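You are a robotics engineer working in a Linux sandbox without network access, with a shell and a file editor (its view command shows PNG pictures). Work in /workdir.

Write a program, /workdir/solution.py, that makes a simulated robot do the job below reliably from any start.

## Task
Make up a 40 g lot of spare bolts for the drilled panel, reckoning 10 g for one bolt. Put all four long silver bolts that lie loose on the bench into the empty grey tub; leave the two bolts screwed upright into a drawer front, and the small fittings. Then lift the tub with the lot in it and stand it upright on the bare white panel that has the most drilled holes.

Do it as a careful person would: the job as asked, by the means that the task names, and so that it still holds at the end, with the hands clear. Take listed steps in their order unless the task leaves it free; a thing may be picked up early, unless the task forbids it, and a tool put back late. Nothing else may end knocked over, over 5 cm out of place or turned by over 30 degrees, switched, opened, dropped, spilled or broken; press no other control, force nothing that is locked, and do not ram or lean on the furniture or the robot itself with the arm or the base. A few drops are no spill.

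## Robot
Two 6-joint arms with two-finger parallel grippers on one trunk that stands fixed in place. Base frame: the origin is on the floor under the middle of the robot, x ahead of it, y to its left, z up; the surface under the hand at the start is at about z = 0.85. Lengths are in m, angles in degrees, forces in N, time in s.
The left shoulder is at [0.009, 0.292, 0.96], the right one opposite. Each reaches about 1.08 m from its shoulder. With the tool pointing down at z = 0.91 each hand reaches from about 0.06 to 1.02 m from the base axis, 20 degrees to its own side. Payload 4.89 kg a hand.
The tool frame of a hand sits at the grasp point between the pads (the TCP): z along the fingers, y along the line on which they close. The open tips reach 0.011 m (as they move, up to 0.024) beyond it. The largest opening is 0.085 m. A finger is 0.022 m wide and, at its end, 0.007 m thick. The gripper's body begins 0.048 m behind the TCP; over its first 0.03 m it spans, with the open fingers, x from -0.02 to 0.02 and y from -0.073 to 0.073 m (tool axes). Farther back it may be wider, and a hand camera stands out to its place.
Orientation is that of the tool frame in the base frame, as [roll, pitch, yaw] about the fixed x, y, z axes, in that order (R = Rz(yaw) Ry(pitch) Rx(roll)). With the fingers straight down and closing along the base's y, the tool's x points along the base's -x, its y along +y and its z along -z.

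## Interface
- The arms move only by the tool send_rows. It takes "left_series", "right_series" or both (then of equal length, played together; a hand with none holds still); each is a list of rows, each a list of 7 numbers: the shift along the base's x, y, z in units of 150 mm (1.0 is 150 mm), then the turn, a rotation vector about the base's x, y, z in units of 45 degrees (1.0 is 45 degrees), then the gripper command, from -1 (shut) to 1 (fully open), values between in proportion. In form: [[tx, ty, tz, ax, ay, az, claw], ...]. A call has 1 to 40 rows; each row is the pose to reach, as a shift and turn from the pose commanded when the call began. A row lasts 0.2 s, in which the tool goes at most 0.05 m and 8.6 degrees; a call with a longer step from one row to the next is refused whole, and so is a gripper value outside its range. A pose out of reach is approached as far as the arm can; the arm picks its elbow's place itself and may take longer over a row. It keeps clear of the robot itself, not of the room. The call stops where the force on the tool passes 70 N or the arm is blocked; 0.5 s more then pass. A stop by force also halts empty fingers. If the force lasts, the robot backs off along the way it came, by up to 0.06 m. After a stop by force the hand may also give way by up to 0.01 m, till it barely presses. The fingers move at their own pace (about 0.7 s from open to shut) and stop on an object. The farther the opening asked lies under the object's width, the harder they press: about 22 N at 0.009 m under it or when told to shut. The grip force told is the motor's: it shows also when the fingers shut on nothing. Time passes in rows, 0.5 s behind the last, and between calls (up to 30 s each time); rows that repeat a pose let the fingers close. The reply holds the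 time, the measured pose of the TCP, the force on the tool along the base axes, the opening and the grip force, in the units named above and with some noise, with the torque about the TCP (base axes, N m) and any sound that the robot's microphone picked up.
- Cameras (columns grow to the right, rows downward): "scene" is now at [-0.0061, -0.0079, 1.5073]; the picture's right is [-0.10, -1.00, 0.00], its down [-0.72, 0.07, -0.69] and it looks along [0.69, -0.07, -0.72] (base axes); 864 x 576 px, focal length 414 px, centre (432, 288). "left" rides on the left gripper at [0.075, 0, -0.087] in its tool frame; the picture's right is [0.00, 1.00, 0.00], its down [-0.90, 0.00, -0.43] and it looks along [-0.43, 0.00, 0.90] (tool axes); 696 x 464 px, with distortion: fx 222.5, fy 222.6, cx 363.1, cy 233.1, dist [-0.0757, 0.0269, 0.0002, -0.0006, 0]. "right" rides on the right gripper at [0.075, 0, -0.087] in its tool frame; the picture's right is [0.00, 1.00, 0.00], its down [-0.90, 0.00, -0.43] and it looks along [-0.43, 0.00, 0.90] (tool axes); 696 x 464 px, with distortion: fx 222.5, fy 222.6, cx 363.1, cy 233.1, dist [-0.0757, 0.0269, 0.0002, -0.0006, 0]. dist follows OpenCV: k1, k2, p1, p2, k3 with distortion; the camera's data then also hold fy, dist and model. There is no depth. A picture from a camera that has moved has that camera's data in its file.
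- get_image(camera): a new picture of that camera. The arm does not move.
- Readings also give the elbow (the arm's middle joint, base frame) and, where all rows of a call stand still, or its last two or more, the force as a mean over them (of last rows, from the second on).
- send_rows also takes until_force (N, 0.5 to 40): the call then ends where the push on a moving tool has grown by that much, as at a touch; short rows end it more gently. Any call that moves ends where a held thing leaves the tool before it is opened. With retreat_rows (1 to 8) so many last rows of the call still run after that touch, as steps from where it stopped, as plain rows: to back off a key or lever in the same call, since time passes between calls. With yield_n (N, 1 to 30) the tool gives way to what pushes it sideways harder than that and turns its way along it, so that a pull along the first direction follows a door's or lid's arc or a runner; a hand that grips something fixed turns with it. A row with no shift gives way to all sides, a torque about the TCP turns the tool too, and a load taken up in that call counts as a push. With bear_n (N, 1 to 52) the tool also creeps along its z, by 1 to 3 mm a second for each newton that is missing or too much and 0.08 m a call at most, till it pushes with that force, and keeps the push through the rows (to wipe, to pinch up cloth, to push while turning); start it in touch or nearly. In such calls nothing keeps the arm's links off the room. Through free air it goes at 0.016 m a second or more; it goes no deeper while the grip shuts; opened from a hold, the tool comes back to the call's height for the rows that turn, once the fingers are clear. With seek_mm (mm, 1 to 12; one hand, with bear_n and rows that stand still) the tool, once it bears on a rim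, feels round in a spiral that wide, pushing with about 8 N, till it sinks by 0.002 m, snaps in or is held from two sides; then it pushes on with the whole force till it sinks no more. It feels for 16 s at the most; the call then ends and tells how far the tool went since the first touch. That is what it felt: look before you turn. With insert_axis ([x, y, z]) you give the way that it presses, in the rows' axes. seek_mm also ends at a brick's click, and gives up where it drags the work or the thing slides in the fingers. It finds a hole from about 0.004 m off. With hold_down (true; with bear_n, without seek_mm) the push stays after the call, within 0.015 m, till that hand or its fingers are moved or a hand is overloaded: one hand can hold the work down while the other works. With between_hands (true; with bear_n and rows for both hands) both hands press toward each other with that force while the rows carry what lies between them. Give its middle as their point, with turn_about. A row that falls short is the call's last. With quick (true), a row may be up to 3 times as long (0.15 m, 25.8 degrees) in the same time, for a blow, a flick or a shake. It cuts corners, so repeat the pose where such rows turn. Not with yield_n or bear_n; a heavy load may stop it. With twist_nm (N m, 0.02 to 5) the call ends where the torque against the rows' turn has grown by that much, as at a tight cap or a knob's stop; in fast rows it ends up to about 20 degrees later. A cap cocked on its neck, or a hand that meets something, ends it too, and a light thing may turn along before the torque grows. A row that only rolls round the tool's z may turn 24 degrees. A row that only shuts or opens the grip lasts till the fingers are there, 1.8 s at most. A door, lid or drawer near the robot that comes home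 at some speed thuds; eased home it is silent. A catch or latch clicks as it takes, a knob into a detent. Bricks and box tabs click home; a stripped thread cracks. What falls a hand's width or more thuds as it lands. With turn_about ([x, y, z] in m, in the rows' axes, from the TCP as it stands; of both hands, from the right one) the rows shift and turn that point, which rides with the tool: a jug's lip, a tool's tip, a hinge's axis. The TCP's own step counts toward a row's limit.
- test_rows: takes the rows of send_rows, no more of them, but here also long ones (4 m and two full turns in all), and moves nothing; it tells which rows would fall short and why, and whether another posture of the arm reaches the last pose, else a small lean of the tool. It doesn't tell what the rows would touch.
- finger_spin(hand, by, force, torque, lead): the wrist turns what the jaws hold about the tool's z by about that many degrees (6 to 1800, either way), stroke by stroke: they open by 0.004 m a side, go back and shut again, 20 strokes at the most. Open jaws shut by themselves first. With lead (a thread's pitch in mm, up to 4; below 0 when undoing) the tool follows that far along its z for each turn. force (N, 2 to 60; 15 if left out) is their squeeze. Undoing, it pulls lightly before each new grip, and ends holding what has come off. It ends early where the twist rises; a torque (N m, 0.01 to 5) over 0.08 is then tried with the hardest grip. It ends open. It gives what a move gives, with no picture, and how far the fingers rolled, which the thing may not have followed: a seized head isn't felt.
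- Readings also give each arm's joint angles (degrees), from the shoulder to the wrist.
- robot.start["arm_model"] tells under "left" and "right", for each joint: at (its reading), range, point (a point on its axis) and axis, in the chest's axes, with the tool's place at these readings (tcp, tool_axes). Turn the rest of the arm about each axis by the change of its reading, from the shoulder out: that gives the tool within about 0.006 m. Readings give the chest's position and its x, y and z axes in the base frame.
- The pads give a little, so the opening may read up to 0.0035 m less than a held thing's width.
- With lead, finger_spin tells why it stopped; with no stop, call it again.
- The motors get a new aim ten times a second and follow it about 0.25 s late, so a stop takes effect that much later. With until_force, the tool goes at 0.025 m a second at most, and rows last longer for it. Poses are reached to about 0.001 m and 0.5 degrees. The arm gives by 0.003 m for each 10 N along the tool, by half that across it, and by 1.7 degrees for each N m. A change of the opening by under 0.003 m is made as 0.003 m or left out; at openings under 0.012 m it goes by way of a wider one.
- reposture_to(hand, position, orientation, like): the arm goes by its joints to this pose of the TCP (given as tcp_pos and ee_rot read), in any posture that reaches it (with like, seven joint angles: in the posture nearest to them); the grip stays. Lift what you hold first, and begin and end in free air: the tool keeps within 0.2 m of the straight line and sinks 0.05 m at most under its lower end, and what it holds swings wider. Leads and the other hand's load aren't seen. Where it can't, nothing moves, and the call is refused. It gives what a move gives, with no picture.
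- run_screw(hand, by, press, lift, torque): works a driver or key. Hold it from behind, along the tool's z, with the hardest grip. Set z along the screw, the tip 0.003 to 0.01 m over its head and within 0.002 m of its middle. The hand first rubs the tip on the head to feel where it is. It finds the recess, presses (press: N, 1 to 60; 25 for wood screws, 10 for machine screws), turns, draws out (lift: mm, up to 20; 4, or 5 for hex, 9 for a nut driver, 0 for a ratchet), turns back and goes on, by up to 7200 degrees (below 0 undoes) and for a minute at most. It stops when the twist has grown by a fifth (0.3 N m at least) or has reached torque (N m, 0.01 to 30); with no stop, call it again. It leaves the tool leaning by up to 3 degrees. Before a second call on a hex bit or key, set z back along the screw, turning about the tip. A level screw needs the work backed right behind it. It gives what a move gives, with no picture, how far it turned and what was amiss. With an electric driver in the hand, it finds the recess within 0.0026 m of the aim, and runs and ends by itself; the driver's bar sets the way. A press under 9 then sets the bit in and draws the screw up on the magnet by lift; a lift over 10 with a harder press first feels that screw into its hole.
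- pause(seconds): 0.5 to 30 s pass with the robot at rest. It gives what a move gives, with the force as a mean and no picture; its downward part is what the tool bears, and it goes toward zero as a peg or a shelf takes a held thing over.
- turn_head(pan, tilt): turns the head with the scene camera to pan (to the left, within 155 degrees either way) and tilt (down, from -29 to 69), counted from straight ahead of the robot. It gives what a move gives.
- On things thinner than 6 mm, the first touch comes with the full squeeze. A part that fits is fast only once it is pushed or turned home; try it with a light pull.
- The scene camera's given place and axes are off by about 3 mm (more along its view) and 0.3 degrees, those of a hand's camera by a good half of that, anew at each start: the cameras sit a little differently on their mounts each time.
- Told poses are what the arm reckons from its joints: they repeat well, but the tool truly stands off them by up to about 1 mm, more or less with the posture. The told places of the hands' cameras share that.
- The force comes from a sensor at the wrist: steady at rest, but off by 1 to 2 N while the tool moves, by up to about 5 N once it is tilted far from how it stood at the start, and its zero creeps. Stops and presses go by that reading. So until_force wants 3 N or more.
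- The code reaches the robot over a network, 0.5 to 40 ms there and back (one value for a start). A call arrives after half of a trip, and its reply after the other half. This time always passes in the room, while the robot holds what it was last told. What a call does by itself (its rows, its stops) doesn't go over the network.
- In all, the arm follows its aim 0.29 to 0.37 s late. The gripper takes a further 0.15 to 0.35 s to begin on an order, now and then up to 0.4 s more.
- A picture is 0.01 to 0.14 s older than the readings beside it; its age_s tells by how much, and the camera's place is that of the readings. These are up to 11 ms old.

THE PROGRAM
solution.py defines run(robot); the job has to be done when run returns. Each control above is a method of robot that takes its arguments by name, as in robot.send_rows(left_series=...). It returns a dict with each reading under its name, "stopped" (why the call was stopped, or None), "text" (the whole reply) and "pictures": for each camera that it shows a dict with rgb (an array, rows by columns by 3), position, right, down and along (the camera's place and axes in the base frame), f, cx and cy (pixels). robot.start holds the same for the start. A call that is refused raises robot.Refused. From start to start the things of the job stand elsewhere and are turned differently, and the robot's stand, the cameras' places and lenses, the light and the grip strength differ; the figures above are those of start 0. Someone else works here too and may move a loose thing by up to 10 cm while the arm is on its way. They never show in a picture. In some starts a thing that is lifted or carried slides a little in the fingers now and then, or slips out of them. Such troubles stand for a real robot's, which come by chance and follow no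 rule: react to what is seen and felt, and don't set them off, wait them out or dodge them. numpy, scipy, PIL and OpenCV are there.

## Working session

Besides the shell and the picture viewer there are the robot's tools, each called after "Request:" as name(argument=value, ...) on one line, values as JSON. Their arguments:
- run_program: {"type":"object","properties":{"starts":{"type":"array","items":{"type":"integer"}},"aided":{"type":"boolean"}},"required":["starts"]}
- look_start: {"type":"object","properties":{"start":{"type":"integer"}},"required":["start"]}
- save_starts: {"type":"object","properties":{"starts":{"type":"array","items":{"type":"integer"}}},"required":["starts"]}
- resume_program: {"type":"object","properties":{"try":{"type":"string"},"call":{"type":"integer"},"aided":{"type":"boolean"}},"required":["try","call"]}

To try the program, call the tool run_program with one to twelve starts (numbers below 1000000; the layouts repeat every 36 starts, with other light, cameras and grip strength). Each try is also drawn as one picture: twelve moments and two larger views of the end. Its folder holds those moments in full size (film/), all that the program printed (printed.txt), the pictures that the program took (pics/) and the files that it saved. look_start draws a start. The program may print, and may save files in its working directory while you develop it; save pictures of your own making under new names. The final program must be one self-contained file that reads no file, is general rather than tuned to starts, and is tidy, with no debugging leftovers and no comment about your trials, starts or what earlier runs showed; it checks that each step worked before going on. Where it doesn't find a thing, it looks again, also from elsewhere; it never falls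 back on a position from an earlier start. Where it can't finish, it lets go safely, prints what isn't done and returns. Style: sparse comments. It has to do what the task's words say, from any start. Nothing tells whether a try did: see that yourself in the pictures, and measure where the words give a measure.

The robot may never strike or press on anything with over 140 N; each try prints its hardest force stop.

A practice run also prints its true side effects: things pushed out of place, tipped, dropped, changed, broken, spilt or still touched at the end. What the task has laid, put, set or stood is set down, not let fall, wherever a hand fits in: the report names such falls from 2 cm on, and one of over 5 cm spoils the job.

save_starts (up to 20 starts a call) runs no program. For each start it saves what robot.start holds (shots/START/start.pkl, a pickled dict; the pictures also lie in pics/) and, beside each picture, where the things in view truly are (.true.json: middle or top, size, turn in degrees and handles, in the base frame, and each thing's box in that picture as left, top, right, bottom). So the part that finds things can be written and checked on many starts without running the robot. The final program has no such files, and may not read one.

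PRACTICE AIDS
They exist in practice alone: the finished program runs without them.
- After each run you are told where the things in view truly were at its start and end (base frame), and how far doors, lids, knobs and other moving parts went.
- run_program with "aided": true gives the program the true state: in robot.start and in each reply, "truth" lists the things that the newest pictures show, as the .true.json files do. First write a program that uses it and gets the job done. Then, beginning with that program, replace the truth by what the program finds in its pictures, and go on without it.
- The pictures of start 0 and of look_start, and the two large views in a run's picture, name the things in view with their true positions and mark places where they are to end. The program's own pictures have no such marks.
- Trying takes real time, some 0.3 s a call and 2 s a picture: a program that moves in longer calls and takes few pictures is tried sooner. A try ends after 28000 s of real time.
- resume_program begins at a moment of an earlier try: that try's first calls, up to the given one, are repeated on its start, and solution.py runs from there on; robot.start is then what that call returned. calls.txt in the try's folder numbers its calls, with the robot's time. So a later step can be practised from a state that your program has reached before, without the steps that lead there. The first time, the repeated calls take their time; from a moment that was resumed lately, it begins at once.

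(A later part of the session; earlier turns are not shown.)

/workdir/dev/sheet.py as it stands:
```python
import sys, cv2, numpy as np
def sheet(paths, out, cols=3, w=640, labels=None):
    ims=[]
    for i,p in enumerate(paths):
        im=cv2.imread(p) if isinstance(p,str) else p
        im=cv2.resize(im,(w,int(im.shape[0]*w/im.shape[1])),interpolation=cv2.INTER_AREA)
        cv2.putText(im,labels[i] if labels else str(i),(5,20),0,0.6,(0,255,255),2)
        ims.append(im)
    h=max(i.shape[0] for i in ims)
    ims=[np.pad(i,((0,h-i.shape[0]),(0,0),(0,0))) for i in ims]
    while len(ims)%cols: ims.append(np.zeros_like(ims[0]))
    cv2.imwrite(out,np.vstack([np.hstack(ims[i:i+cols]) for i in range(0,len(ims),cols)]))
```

View /workdir/dev/z.png

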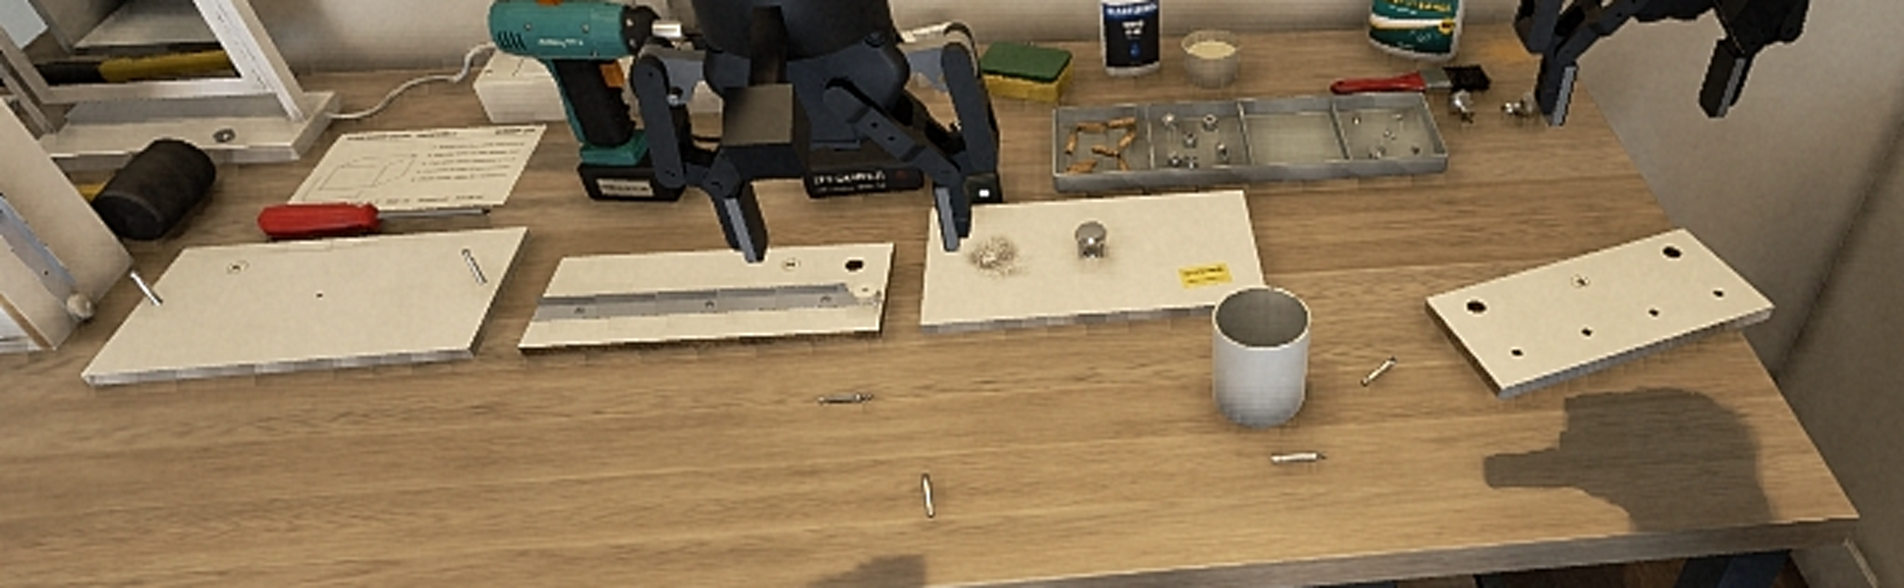

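```bash
cd /workdir; cat > dev/base.py <<'E'
import numpy as np, cv2, pickle
from scipy.spatial.transform import Rotation as Rot

def down(yaw, tilt=0.0):
    return Rot.from_euler('z', yaw, degrees=True) * Rot.from_euler('y', -tilt, degrees=True) * Rot.from_euler('xyz',[180,0,180],degrees=True)

class Arms:
    def __init__(s, robot):
        s.r=robot; s.last=robot.start; s.claw={'left':1.0,'right':1.0}; s.n=0
    def pose(s,h):
        return np.array(s.last[h+'_tcp_pos'],float), Rot.from_euler('xyz',s.last[h+'_ee_rot'],degrees=True)
    def rows(s,h,p,R=None,width=None,step=0.045,hold=0):
        p0,R0=s.pose(h)
        d=np.array(p,float)-p0
        rv=np.zeros(3) if R is None else (R*R0.inv()).as_rotvec(degrees=True)
        if width is not None: s.claw[h]=float(np.clip(width/0.085*2-1,-1,1))
        n=max(1,int(np.ceil(max(np.linalg.norm(d)/step,np.linalg.norm(rv)/8))))
        rows=[[*(d*k/n/0.15),*(rv*k/n/45),s.claw[h]] for k in range(1,n+1)]
        return [[float(v) for v in r] for r in rows+[rows[-1]]*hold]
    def move(s,h,p,R=None,width=None,step=0.045,hold=0,**kw):
        s.last=s.r.send_rows(**{h+'_series':s.rows(h,p,R,width,step,hold)},**kw)
        print(h,'->',np.round(p,4),'at',s.last[h+'_tcp_pos'],s.last[h+'_ee_rot'],'F',s.last[h+'_force'],'M',s.last[h+'_moment'],'w',s.last[h+'_grip_width'],s.last[h+'_grasp_force'],'stop',s.last['stopped'],'t',s.last['time_s'],list(s.last.get('pictures',{})))
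        return s.last
    def look(s,c):
        r=s.r.get_image(camera=c)
        return r
E
cat dev/base.py > solution.py; cat >> solution.py <<'E'

def run(robot):
    a=Arms(robot)
    print(robot.start['truth'])
    r=robot.test_rows(right_series=a.rows('right',[0.7,0.4,0.9],down(0)))
    print({k:v for k,v in r.items() if k!='pictures'})
    r=a.move('right',[0.6,-0.138,1.1],down(0),0.03)
    print({k:v for k,v in r.items() if k!='pictures'})
    r=a.look('right'); print({k:v for k,v in r.items() if k!='pictures'})
    a.move('right',[0.6,-0.138,1.0],down(0)); a.look('right')
    a.move('right',[0.595,-0.138,0.92],down(0),0.02); a.look('right')
    r=a.move('right',[0.595,-0.138,0.86],down(0),until_force=4); print(r['text']); a.look('right')
    p,_=a.pose('right')
    a.move('right',p+[0,0,0.002])
    a.move('right',p+[0,0,0.002],width=0,hold=3)
    a.move('right',[0.595,-0.138,1.0]); a.look('right')
    a.move('right',[0.674,-0.115,1.0]); a.look('right')
    a.move('right',[0.674,-0.115,0.94]); a.look('right')
    r=a.move('right',[0.674,-0.115,0.87],until_force=4); print(r['text']); a.look('right'); a.look('scene')
    p,_=a.pose('right')
    a.move('right',p+[0,0,0.004])
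    a.move('right',p+[0,0,0.004],width=0.013,hold=3)
    a.move('right',[0.674,-0.115,1.0]); a.look('right')
    a.move('right',[0.72,-0.115,1.0],width=0.085); r=a.look('right'); print(r.get('truth'))
E
```

```text
(no output)
```

Request:
run_program(starts=[0], aided=true)

```text
start 0: the program ran to its end; ended at 22 s after 26 calls; force stops 0; side effects: none; picture: runs/003_start0/film.png
truly, at the start (base frame, m): spare cam bolt middle [0.6, -0.138, 0.853], turned 180.0 degrees; glue tub middle [0.674, -0.115, 0.893], turned -8.0 degrees; spare cam bolt middle [0.692, -0.221, 0.853], turned -140.0 degrees; spare cam bolt middle [0.588, 0.148, 0.853], turned -80.0 degrees; spare cam bolt middle [0.7, 0.222, 0.853], turned 180.0 degrees; drilled panel middle [0.75, -0.428, 0.857], turned 107.0 degrees
truly, at the end (base frame, m): spare cam bolt middle [0.6, -0.138, 0.853], turned 180.0 degrees; glue tub middle [0.674, -0.115, 0.893], turned -8.0 degrees; spare cam bolt middle [0.692, -0.221, 0.853], turned -140.0 degrees; spare cam bolt middle [0.588, 0.148, 0.853], turned -80.0 degrees; spare cam bolt middle [0.7, 0.222, 0.853], turned 180.0 degrees; drilled panel middle [0.75, -0.428, 0.857], turned 107.0 degrees; inspection sticker middle [0.823, -0.086, 0.862], turned -83.0 degrees; drawer knob middle [0.867, 0.015, 0.871], turned -89.0 degrees; plain drawer front middle [0.867, 0.015, 0.856], turned -89.0 degrees; cam lock middle [1.008, -0.09, 0.859], turned -37.0 degrees; right bench drawer middle [0.706, 0.07, 0.729], slid to 0.0 (shut 0.0, open 0.38); cam lock middle [1.017, -0.074, 0.859], turned -135.0 degrees; cam lock middle [1.03, -0.124, 0.862], turned -81.0 degrees; wooden dowel middle [1.007, 0.026, 0.858], turned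 22.0 degrees; wooden dowel middle [1.019, 0.021, 0.858], turned 25.0 degrees; hardware tray middle [1.047, -0.15, 0.861], turned -90.0 degrees
truly, parts that move: right bench drawer slides from 0 (shut) to 380 (open) mm: 0 at the start, 0 to 0 on the way, 0 at the end; side panel runner roller turns from 0 (shut) to 360 (open) degrees: 0 at the start, 0 to 0 on the way, 0 at the end
 0.72  -0.115  1.   ] at [0.72, -0.1151, 0.9991] [-179.9, -0.4, -180.0] F [-0.1, -0.1, 0.2] M [0.0, -0.02, -0.01] w 0.0848 0.1 stop None t 21.6 []
[{'name': 'spare cam bolt', 'centre': [0.6, -0.138, 0.853], 'size': [0.006, 0.006, 0.043], 'yaw': 180.0, 'tilt': 90, 'foot_top_z': [0.849, 0.857]}, {'name': 'glue tub', 'centre': [0.674, -0.115, 0.893], 'size': [0.076, 0.075, 0.085], 'yaw': -8.0, 'tilt': 0, 'foot_top_z': [0.85, 0.935]}, {'name': 'spare cam bolt', 'centre': [0.692, -0.221, 0.853], 'size': [0.006, 0.006, 0.043], 'yaw': -140.0, 'tilt': 90, 'foot_top_z': [0.849, 0.857]}, {'name': 'spare cam bolt', 'centre': [0.588, 0.148, 0.853], 'size': [0.006, 0.006, 0.043], 'yaw': -80.0, 'tilt': 90, 'foot_top_z': [0.849, 0.857]}, {'name': 'spare cam bolt', 'centre': [0.7, 0.222, 0.853], 'size': [0.006, 0.006, 0.043], 'yaw': 180.0, 'tilt': 90, 'foot_top_z': [0.849, 0.857]}, {'name': 'drilled panel', 'centre': [0.75, -0.428, 0.857], 'size': [0.28, 0.125, 0.015], 'yaw': 107.0, 'tilt': 0, 'foot_top_z': [0.85, 0.865]}, {'name': 'inspection sticker', 'centre': [0.823, -0.086, 0.862], 'size': [0.045, 0.028, 0.0], 'yaw': -83.0, 'tilt': 0, 'foot_top_z': [0.862, 0.862]}, {'name': 'drawer knob', 'centre': [0.867, 0.015, 0.871], 'size': [0.03, 0.03, 0.036], 'yaw': -89.0, 'tilt': 0, 'foot_top_z': [0.853, 0.889]}, {'name': 'plain drawer front', 'centre': [0.867, 0.015, 0.856], 'size': [0.304, 0.174, 0.012],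 'yaw': -89.0, 'tilt': 0, 'foot_top_z': [0.85, 0.862]}, {'name': 'cam lock', 'centre': [1.008, -0.09, 0.859], 'size': [0.016, 0.016, 0.01], 'yaw': -37.0, 'tilt': 180, 'foot_top_z': [0.854, 0.864]}, {'name': 'right bench drawer', 'centre': [0.706, 0.07, 0.729], 'handles': [[0.49, 0.07, 0.75]], 'moves': 'slides', 'axis': [-1.0, 0.0, 0.0], 'now': 0.0, 'shut_open': [0.0, 0.38]}, {'name': 'cam lock', 'centre': [1.017, -0.074, 0.859], 'size': [0.016, 0.016, 0.01], 'yaw': -135.0, 'tilt': 0, 'foot_top_z': [0.854, 0.864]}, {'name': 'cam lock', 'centre': [1.03, -0.124, 0.862], 'size': [0.016, 0.016, 0.01], 'yaw': -81.0, 'tilt': 90, 'foot_top_z': [0.852, 0.872]}, {'name': 'wooden dowel', 'centre': [1.007, 0.026, 0.858], 'size': [0.008, 0.008, 0.03], 'yaw': 22.0, 'tilt': 90, 'foot_top_z': [0.852, 0.863]}, {'name': 'wooden dowel', 'centre': [1.019, 0.021, 0.858], 'size': [0.008, 0.008, 0.03], 'yaw': 25.0, 'tilt': 90, 'foot_top_z': [0.852, 0.863]}, {'name': 'hardware tray', 'centre': [1.047, -0.15, 0.861], 'size': [0.4, 0.13, 0.022], 'yaw': -90.0, 'tilt': 0, 'foot_top_z': [0.85, 0.872]}]
```

```bash
cd /workdir; ls runs/003_start0 runs/003_start0/pics; cut -c1-900 runs/003_start0/printed.txt | grep -v "spare cam" | head -80; cat runs/003_start0/calls.txt | cut -c1-150
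```

```text
runs/003_start0:
calls.txt
film
film.png
pics
printed.txt
solution.py

runs/003_start0/pics:
000_left.json
000_left.png
000_right.json
000_right.png
000_scene.json
000_scene.png
003_right.json
003_right.png
005_right.json
005_right.png
007_right.json
007_right.png
010_right.json
010_right.png
014_right.json
014_right.png
017_right.json
017_right.png
019_right.json
019_right.png
021_right.json
021_right.png
022_scene.json
022_scene.png
026_right.json
026_right.png
029_right.json
029_right.png
right -> [ 0.6   -0.138  1.1  ] at [0.6001, -0.1369, 1.0995] [-179.8, -0.2, -180.0] F [0.0, 0.1, 0.1] M [0.01, -0.02, 0.0] w 0.0301 0.1 stop None t 1.8 []
{'stopped': None, 'text': "time_s: 1.8\nleft_tcp_pos: [0.4589, 0.1187, 1.1868]\nleft_ee_rot: [179.9, 0.0, 179.9]\nleft_force: [-0.3, 0.2, -0.2]\nleft_moment: [-0.02, -0.04, 0.0]\nleft_grip_width: 0.0851\nleft_grasp_force: 0.1\nleft_joint angles: [21.5, -1.1, 0.0, 84.6, 83.5, 90.0, 21.4]\nleft_elbow: [0.0501, 0.416, 1.3849]\nright_tcp_pos: [0.6001, -0.1369, 1.0995]\nright_ee_rot: [-179.8, -0.2, -180.0]\nright_force: [0.0, 0.1, 0.1]\nright_moment: [0.01, -0.02, 0.0]\nright_grip_width: 0.0301\nright_grasp_force: 0.1\nright_joint angles: [15.0, 14.3, 0.0, 80.0, 94.2, 90.1, 15.1]\nright_elbow: [0.1599, -0.3858, 1.3718]\nright joints allow a turn about the tool's z of: [160.0, -190.0]\nchest position: [0.0001, -0.0001, 0.9601]\nchest axes: [[1.0, 0.0001, 0.0], [-0.0001, 1.0, 0.0], [0.0, 0.0, 1.0]]\nhead pan, tilt: [-5.6, 46.2]", 'time_s': 1.8, 'left_tcp_pos': [0.4589, 0.1187, 1.1868], 'left_ee
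right -> [ 0.6   -0.138  1.   ] at [0.6003, -0.1386, 1.0005] [179.6, 0.2, -180.0] F [-0.1, 0.4, 0.4] M [-0.08, -0.02, 0.01] w 0.0301 0.1 stop None t 3.1 []
right -> [ 0.595 -0.138  0.92 ] at [0.5946, -0.1384, 0.9204] [-179.9, 0.2, -180.0] F [0.5, -0.1, 0.6] M [0.02, 0.07, 0.01] w 0.02 0.0 stop None t 4.8 []
right -> [ 0.595 -0.138  0.86 ] at [0.5947, -0.1382, 0.8798] [-180.0, -0.3, 180.0] F [-0.1, -0.2, 1.8] M [0.01, 0.0, 0.01] w 0.02 0.0 stop stopped in row 2 (right hand): the force on the tool changed by as much as was asked; the commanded pose now lies on the row's line, as far along as the tool got t 7.5 []
time_s: 7.5
left_tcp_pos: [0.4591, 0.1187, 1.1867]
left_ee_rot: [-180.0, 0.0, 179.9]
left_force: [0.4, 0.2, 0.4]
left_moment: [-0.03, 0.05, 0.0]
left_grip_width: 0.0851
left_grasp_force: 0.0
left_joint angles: [21.5, -1.0, 0.0, 84.6, 83.5, 90.0, 21.4]
left_elbow: [0.0501, 0.416, 1.3849]
right_tcp_pos: [0.5947, -0.1382, 0.8798]
right_ee_rot: [-180.0, -0.3, 180.0]
right_force: [-0.1, -0.2, 1.8]
right_moment: [0.01, 0.0, 0.01]
right_grip_width: 0.02
right_grasp_force: 0.0
right_joint angles: [15.0, 23.7, 0.0, 101.6, 125.0, 90.0, 15.0]
right_elbow: [0.223, -0.3689, 1.3489]
right joints allow a turn about the tool's z of: [160.0, -190.0]
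chest position: [0.0001, -0.0001, 0.9601]
chest axes: [[1.0, 0.0, 0.0], [0.0, 1.0, 0.0], [0.0, 0.0, 1.0]]
head pan, tilt: [-5.6, 46.2]
stopped in row 2 (right hand): the force on the tool changed by as much as was asked; the commanded pose now lies on the row's line, as far along as the tool got
right -> [ 0.5947 -0.1382  0.8818] at [0.5946, -0.1382, 0.8819] [-179.9, -0.3, 180.0] F [0.4, 0.1, 0.2] M [-0.02, 0.06, 0.01] w 0.02 0.0 stop None t 8.4 []
right -> [ 0.5947 -0.1382  0.8818] at [0.5946, -0.1381, 0.8819] [-179.9, -0.3, 180.0] F [0.5, 0.2, 0.1] M [-0.04, 0.07, 0.02] w 0.0 17.9 stop None t 10.2 []
right -> [ 0.595 -0.138  1.   ] at [0.5951, -0.1381, 1.0002] [-180.0, -0.2, 179.9] F [0.2, -0.1, -0.3] M [0.01, 0.02, -0.02] w 0.0 17.8 stop None t 11.5 []
right -> [ 0.674 -0.115  1.   ] at [0.6743, -0.1151, 0.9993] [-179.9, -0.5, 180.0] F [-0.3, -0.1, 0.3] M [0.03, -0.05, 0.02] w 0.0 17.6 stop None t 12.6 []
right -> [ 0.674 -0.115  0.94 ] at [0.6735, -0.1149, 0.9404] [-179.9, -0.3, 180.0] F [0.5, 0.1, 0.8] M [-0.02, 0.06, 0.01] w 0.0 18.3 stop None t 13.7 []
right -> [ 0.674 -0.115  0.87 ] at [0.6744, -0.1148, 0.9094] [-179.9, -0.3, 180.0] F [-0.1, 0.2, 2.1] M [-0.04, -0.02, 0.01] w 0.0 11.9 stop stopped in row 2 (right hand): the force on the tool changed by as much as was asked; the commanded pose now lies on the row's line, as far along as the tool got t 16.0 []
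time_s: 16.0
left_tcp_pos: [0.459, 0.1187, 1.1868]
left_ee_rot: [-180.0, 0.0, 179.9]
left_force: [-0.2, -0.3, -0.4]
left_moment: [0.05, -0.04, -0.01]
left_grip_width: 0.0851
left_grasp_force: 0.1
left_joint angles: [21.5, -1.0, 0.0, 84.6, 83.5, 90.0, 21.4]
left_elbow: [0.0501, 0.416, 1.3849]
right_tcp_pos: [0.6744, -0.1148, 0.9094]
right_ee_rot: [-179.9, -0.3, 180.0]
right_force: [-0.1, 0.2, 2.1]
right_moment: [-0.04, -0.02, 0.01]
right_grip_width: 0.0
right_grasp_force: 11.9
right_joint angles: [15.1, 31.4, 0.0, 84.5, 115.6, 90.0, 15.2]
right_elbow: [0.2719, -0.355, 1.3231]
right joints allow a turn about the tool's z of: [160.0, -190.0]
chest position: [0.0001, -0.0001, 0.9601]
chest axes: [[1.0, 0.0, 0.0], [0.0, 1.0, 0.0], [0.0, 0.0, 1.0]]
head pan, tilt: [-5.6, 46.2]
stopped in row 2 (right hand): the force on the tool changed by as much as was asked; the commanded pose now lies on the row's line, as far along as the tool got
right -> [ 0.6744 -0.1148  0.9134] at [0.6742, -0.1147, 0.9135] [-179.9, -0.3, 180.0] F [0.5, -0.1, -0.6] M [0.0, 0.07, -0.01] w 0.0 17.6 stop None t 17.0 []
right -> [ 0.6744 -0.1148  0.9134] at [0.6744, -0.1147, 0.9147] [-179.9, -0.2, 180.0] F [-0.1, 0.1, 2.3] M [-0.01, -0.02, 0.0] w 0.0128 0.1 stop None t 18.8 []
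right -> [ 0.674 -0.115  1.   ] at [0.6741, -0.1149, 0.9987] [-180.0, -0.3, 179.9] F [0.3, -0.6, -0.7] M [0.08, 0.05, -0.01] w 0.0128 0.1 stop None t 19.9 []
right -> [ 0.72  -0.115  1.   ] at [0.72, -0.1151, 0.9991] [-179.9, -0.4, -180.0] F [-0.1, -0.1, 0.2] M [0.0, -0.02, -0.01] w 0.0848 0.1 stop None t 21.6 []
1 0.1 s test_rows
2 1.8 s send_rows
3 1.8 s get_image
4 3.1 s send_rows
5 3.1 s get_image
6 4.8 s send_rows
7 4.8 s get_image
8 7.5 s send_rows
9 7.5 s get_image
10 8.4 s send_rows
11 10.2 s send_rows
12 11.5 s send_rows
13 11.5 s get_image
14 12.6 s send_rows
15 12.6 s get_image
16 13.7 s send_rows
17 13.8 s get_image
18 16.0 s send_rows
19 16.1 s get_image
20 16.1 s get_image
21 17.0 s send_rows
22 18.8 s send_rows
23 19.9 s send_rows
24 19.9 s get_image
25 21.6 s send_rows
26 21.7 s get_image
```

```bash
cd /workdir; head -c 2500 runs/003_start0/printed.txt | tail -c 1500; python3 -c "
import sys,glob; sys.path.insert(0,'dev')
from sheet import *
ps=sorted(glob.glob('runs/003_start0/pics/0*_right.png'))[1:]
ps=[p for p in ps if '017' not in p]
sheet(ps,'dev/s1.png',labels=[p[-13:-4] for p in ps])
"
```

```text
lder); short by 0.012 m and 0.0 degrees; no clear posture reaches the last pose from here)', 'right hand would fall short': 'row 14, 15, 16, 17, 18 (row 14: joint 3 at its end (1 is at the shoulder); short by 0.012 m and 0.0 degrees; no clear posture reaches the last pose from here)', 'truth': [{'name': 'spare cam bolt', 'centre': [0.6, -0.138, 0.853], 'size': [0.006, 0.006, 0.043], 'yaw': 180.0, 'tilt': 90, 'foot_top_z': [0.849, 0.857]}, {'name': 'glue tub', 'centre': [0.674, -0.115, 0.893], 'size': [0.076, 0.075, 0.085], 'yaw': -8.0, 'tilt': 0, 'foot_top_z': [0.85, 0.935]}, {'name': 'spare cam bolt', 'centre': [0.692, -0.221, 0.853], 'size': [0.006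, 0.006, 0.043], 'yaw': -140.0, 'tilt': 90, 'foot_top_z': [0.849, 0.857]}, {'name': 'spare cam bolt', 'centre': [0.588, 0.148, 0.853], 'size': [0.006, 0.006, 0.043], 'yaw': -80.0, 'tilt': 90, 'foot_top_z': [0.849, 0.857]}, {'name': 'spare cam bolt', 'centre': [0.7, 0.222, 0.853], 'size': [0.006, 0.006, 0.043], 'yaw': 180.0, 'tilt': 90, 'foot_top_z': [0.849, 0.857]}, {'name': 'drilled panel', 'centre': [0.75, -0.428, 0.857], 'size': [0.28, 0.125, 0.015], 'yaw': 107.0, 'tilt': 0, 'foot_top_z': [0.85, 0.865]}]}
right -> [ 0.6   -0.138  1.1  ] at [0.6001, -0.1369, 1.0995] [-179.8, -0.2, -180.0] F [0.0, 0.1, 0.1] M [0.01, -0.02, 0.0] w 0.0301 0.1 stop None t 1.8 []
{'stopped': None, 'text': "time_s: 1.8\nleft_tcp_pos: [0.4589, 0.1187, 1.1868]\nleft_ee_rot: [179.9, 0.0, 179.9]\nleft_force: [-0.3, 0.2, -0.2]\nleft_moment: [-0.02, -0.04, 
```

View /workdir/dev/s1.png

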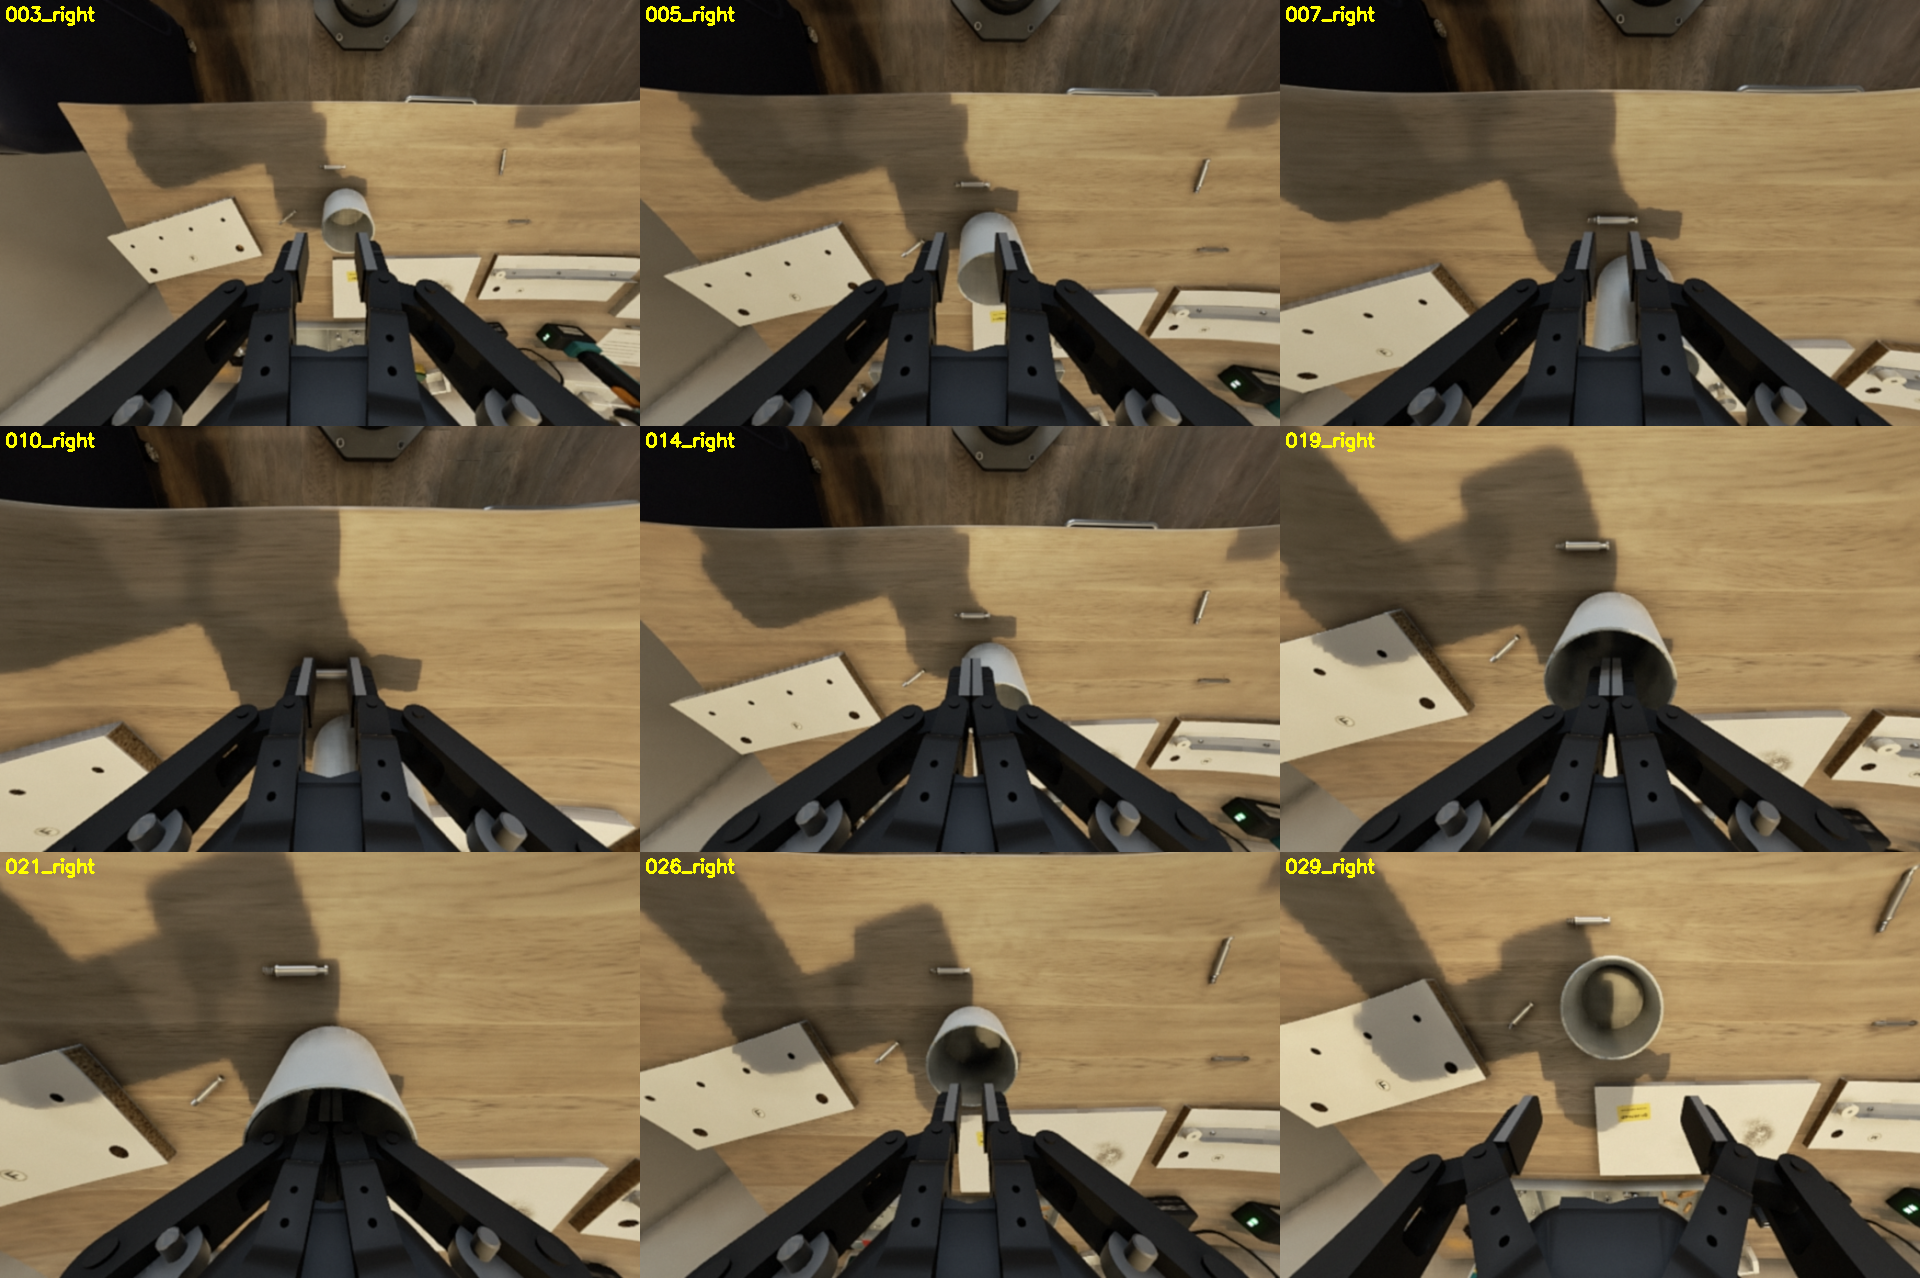

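View /workdir/runs/003_start0/film.png

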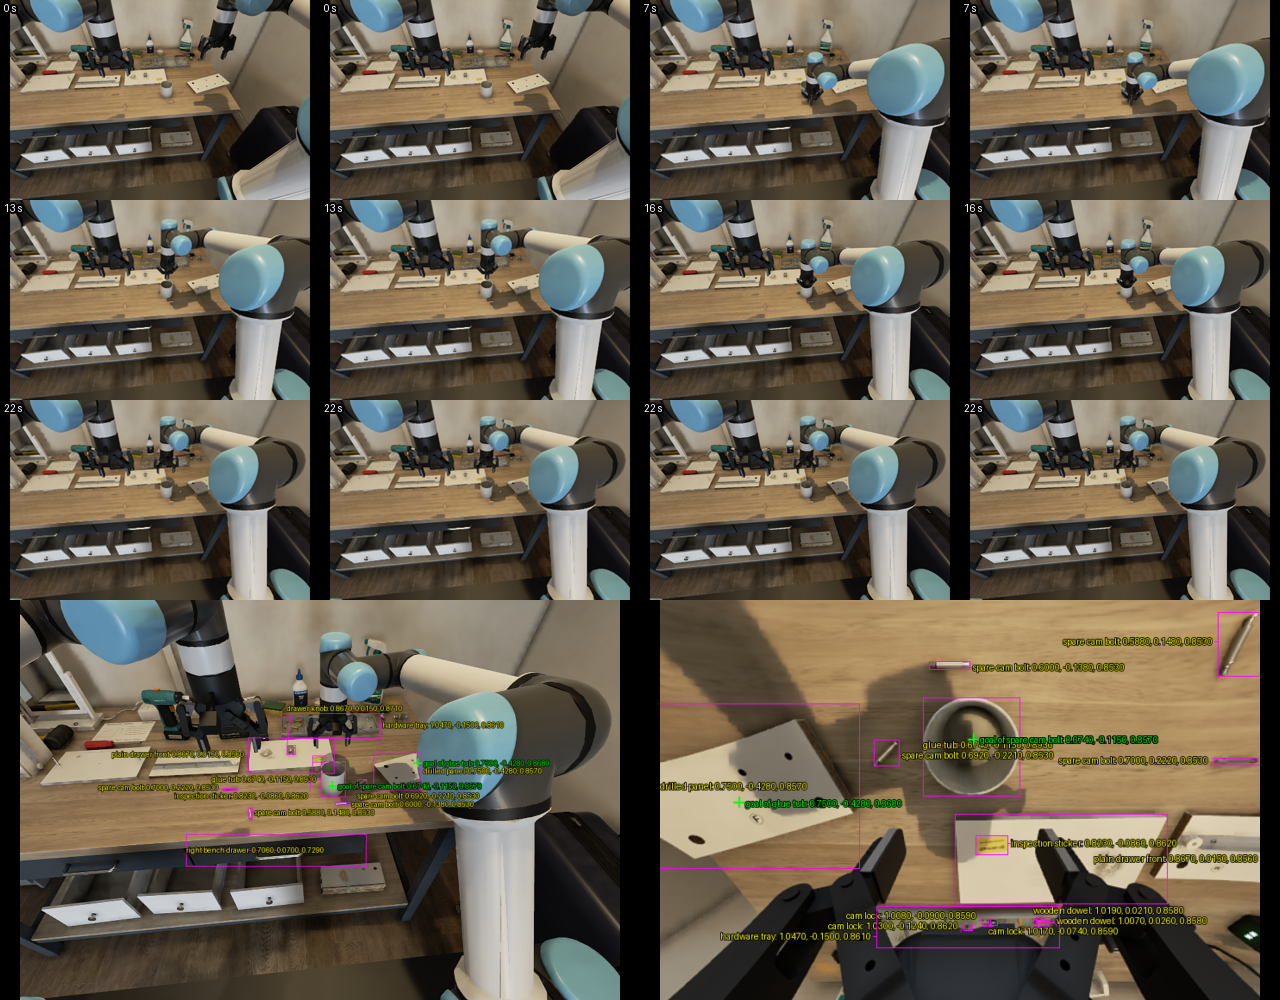

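```bash
cd /workdir; cat dev/base.py > solution.py; cat >> solution.py <<'E'

def pick(a,h,c,ang,tilt,off):
    # ang: direction of the free end (camera side)
    u=np.array([np.cos(np.radians(ang)),np.sin(np.radians(ang)),0])
    R=down(ang+180,-tilt); M=R.as_matrix()
    corner=np.array([c[0],c[1],0.85])-off*u
    tcp=corner-0.024*M[:,2]+(0.011*M[:,0] if tilt else 0)
    a.move(h,tcp+[0,0,0.15],down(ang+180),0.024); a.look(h)
    a.move(h,tcp+[0,0,0.06],R); a.look(h)
    a.move(h,tcp+[0,0,0.012],R); a.look(h); a.look('scene')
    a.move(h,tcp-[0,0,0.004],until_force=4)
    p,_=a.pose(h); print('touch',p-tcp)
    a.move(h,p+[0,0,0.0015])
    a.move(h,p+[0,0,0.0015],width=0,hold=3); a.look(h)
    a.move(h,p+[0,0,0.12]); a.look(h)
    return ang+180

def drop(a,h,yaw,z):
    a.move(h,[0.674,-0.115,1.0],down(yaw)); r=a.look(h)
    print([t for t in r['truth'] if 'bolt' in t['name']])
    a.move(h,[0.674,-0.115,0.95]); a.look(h)
    r=a.move(h,[0.674,-0.115,z],until_force=3); r=a.look(h)
    print([t for t in r['truth'] if 'bolt' in t['name']])
    p,_=a.pose(h)
    r=a.move(h,p,width=0.011,hold=3); print(r['text'].split('\n')[-1])
    a.move(h,[0.674,-0.115,1.02]); a.look(h)

def run(robot):
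    a=Arms(robot)
    y=pick(a,'right',(0.6,-0.138),90,0,0.0); drop(a,'right',y,0.916)
    y=pick(a,'right',(0.692,-0.221),130,45,0.012); drop(a,'right',y,0.916)
    a.move('right',[0.55,-0.35,1.15],down(0))
    y=pick(a,'left',(0.7,0.222),-90,60,0.012); drop(a,'left',y,0.916)
    y=pick(a,'left',(0.588,0.148),190,30,0.012); drop(a,'left',y,0.916)
    a.move('left',[0.74,-0.115,1.0],down(0),width=0.085); r=a.look('left'); print(r.get('truth'))
E
```

```text
(no output)
```

Request:
run_program(starts=[0], aided=true)

```text
start 0: the program ran to its end; ended at 81 s after 91 calls; force stops 0; side effects: none; picture: runs/004_start0/film.png
truly, at the start (base frame, m): spare cam bolt middle [0.6, -0.138, 0.853], turned 180.0 degrees; glue tub middle [0.674, -0.115, 0.893], turned -8.0 degrees; spare cam bolt middle [0.692, -0.221, 0.853], turned -140.0 degrees; spare cam bolt middle [0.588, 0.148, 0.853], turned -80.0 degrees; spare cam bolt middle [0.7, 0.222, 0.853], turned 180.0 degrees; drilled panel middle [0.75, -0.428, 0.857], turned 107.0 degrees
truly, at the end (base frame, m): spare cam bolt middle [0.6, -0.138, 0.853], turned 180.0 degrees; glue tub middle [0.675, -0.116, 0.893], turned -9.0 degrees; spare cam bolt middle [0.675, -0.125, 0.857], turned 39.0 degrees; spare cam bolt middle [0.666, -0.124, 0.862], turned -1.0 degrees; spare cam bolt middle [0.675, -0.112, 0.857], turned 43.0 degrees; drilled panel middle [0.75, -0.428, 0.857], turned 107.0 degrees; inspection sticker middle [0.823, -0.086, 0.862], turned -83.0 degrees; drawer knob middle [0.867, 0.015, 0.871], turned -89.0 degrees; plain drawer front middle [0.867, 0.015, 0.856], turned -89.0 degrees; cam lock middle [1.008, -0.09, 0.859], turned -37.0 degrees; cam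 lock middle [1.017, -0.074, 0.859], turned -135.0 degrees; wooden dowel middle [1.011, -0.022, 0.858], turned 105.0 degrees; cam lock middle [1.03, -0.124, 0.862], turned -81.0 degrees; right bench drawer middle [0.706, 0.07, 0.729], slid to 0.0 (shut 0.0, open 0.38); wooden dowel middle [1.007, 0.026, 0.858], turned 22.0 degrees; wooden dowel middle [1.019, 0.021, 0.858], turned 25.0 degrees
truly, parts that move: right bench drawer slides from 0 (shut) to 380 (open) mm: 0 at the start, 0 to 0 on the way, 0 at the end; side panel runner roller turns from 0 (shut) to 360 (open) degrees: 0 at the start, 0 to 0 on the way, 0 at the end; screwdriver bit turns from 0 (shut) to 360 (open) degrees: 0 at the start, 0 to 0 on the way, 0 at the end; clutch collar turns from 0 (shut) to 315 (open) degrees: 315 at the start, 315 to 315 on the way, 315 at the end
 -0.115  1.   ] at [0.7407, -0.1153, 1.0008] [-179.9, -0.1, 180.0] F [-0.2, -0.2, -0.2] M [0.03, -0.03, 0.0] w 0.0851 0.1 stop None t 81.3 []
[{'name': 'spare cam bolt', 'centre': [0.6, -0.138, 0.853], 'size': [0.006, 0.006, 0.043], 'yaw': 180.0, 'tilt': 90, 'foot_top_z': [0.849, 0.857]}, {'name': 'glue tub', 'centre': [0.675, -0.116, 0.893], 'size': [0.076, 0.075, 0.085], 'yaw': -9.0, 'tilt': 0, 'foot_top_z': [0.85, 0.935]}, {'name': 'spare cam bolt', 'centre': [0.675, -0.125, 0.857], 'size': [0.006, 0.006, 0.043], 'yaw': 39.0, 'tilt': 90, 'foot_top_z': [0.853, 0.861]}, {'name': 'spare cam bolt', 'centre': [0.666, -0.124, 0.862], 'size': [0.006, 0.006, 0.043], 'yaw': -1.0, 'tilt': 103, 'foot_top_z': [0.853, 0.871]}, {'name': 'spare cam bolt', 'centre': [0.675, -0.112, 0.857], 'size': [0.006, 0.006, 0.043], 'yaw': 43.0, 'tilt': 90, 'foot_top_z': [0.853, 0.861]}, {'name': 'drilled panel', 'centre': [0.75, -0.428, 0.857], 'size':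 [0.28, 0.125, 0.015], 'yaw': 107.0, 'tilt': 0, 'foot_top_z': [0.85, 0.865]}, {'name': 'inspection sticker', 'centre': [0.823, -0.086, 0.862], 'size': [0.045, 0.028, 0.0], 'yaw': -83.0, 'tilt': 0, 'foot_top_z': [0.862, 0.862]}, {'name': 'drawer knob', 'centre': [0.867, 0.015, 0.871], 'size': [0.03, 0.03, 0.036], 'yaw': -89.0, 'tilt': 0, 'foot_top_z': [0.853, 0.889]}, {'name': 'plain drawer front', 'centre': [0.867, 0.015, 0.856], 'size': [0.304, 0.174, 0.012], 'yaw': -89.0, 'tilt': 0, 'foot_top_z': [0.85, 0.862]}, {'name': 'cam lock', 'centre': [1.008, -0.09, 0.859], 'size': [0.016, 0.016, 0.01], 'yaw': -37.0, 'tilt': 180, 'foot_top_z': [0.854, 0.864]}, {'name': 'cam lock', 'centre': [1.017, -0.074, 0.859], 'size': [0.016, 0.016, 0.01], 'yaw': -135.0, 'tilt': 0, 'foot_top_z': [0.854, 0.864]}, {'name': 'wooden dowel', 'centre': [1.011, -0.022, 0.858], 'size': [0.008, 0.008, 0.03], 'yaw': 105.0, 'tilt': 90, 'foot_top_z': [0.852, 0.863]}, {'name': 'cam lock', 'centre': [1.03, -0.124, 0.862], 'size': [0.016, 0.016, 0.01], 'yaw': -81.0, 'tilt': 90, 'foot_top_z': [0.852, 0.872]}, {'name': 'right bench drawer', 'centre': [0.706, 0.07, 0.729], 'handles': [[0.49, 0.07, 0.75]], 'moves': 'slides', 'axis': [-1.0, 0.0, 0.0], 'now': 0.0, 'shut_open': [0.0, 0.38]}, {'name': 'wooden dowel', 'centre': [1.007, 0.026, 0.858], 'size': [0.008, 0.008, 0.03], 'yaw': 22.0, 'tilt': 90, 'foot_top_z': [0.852, 0.863]}, {'name': 'wooden dowel', 'centre': [1.019, 0.021, 0.858], 'size': [0.008, 0.008, 0.03], 'yaw': 25.0, 'tilt': 90, 'foot_top_z': [0.852, 0.863]}]
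```

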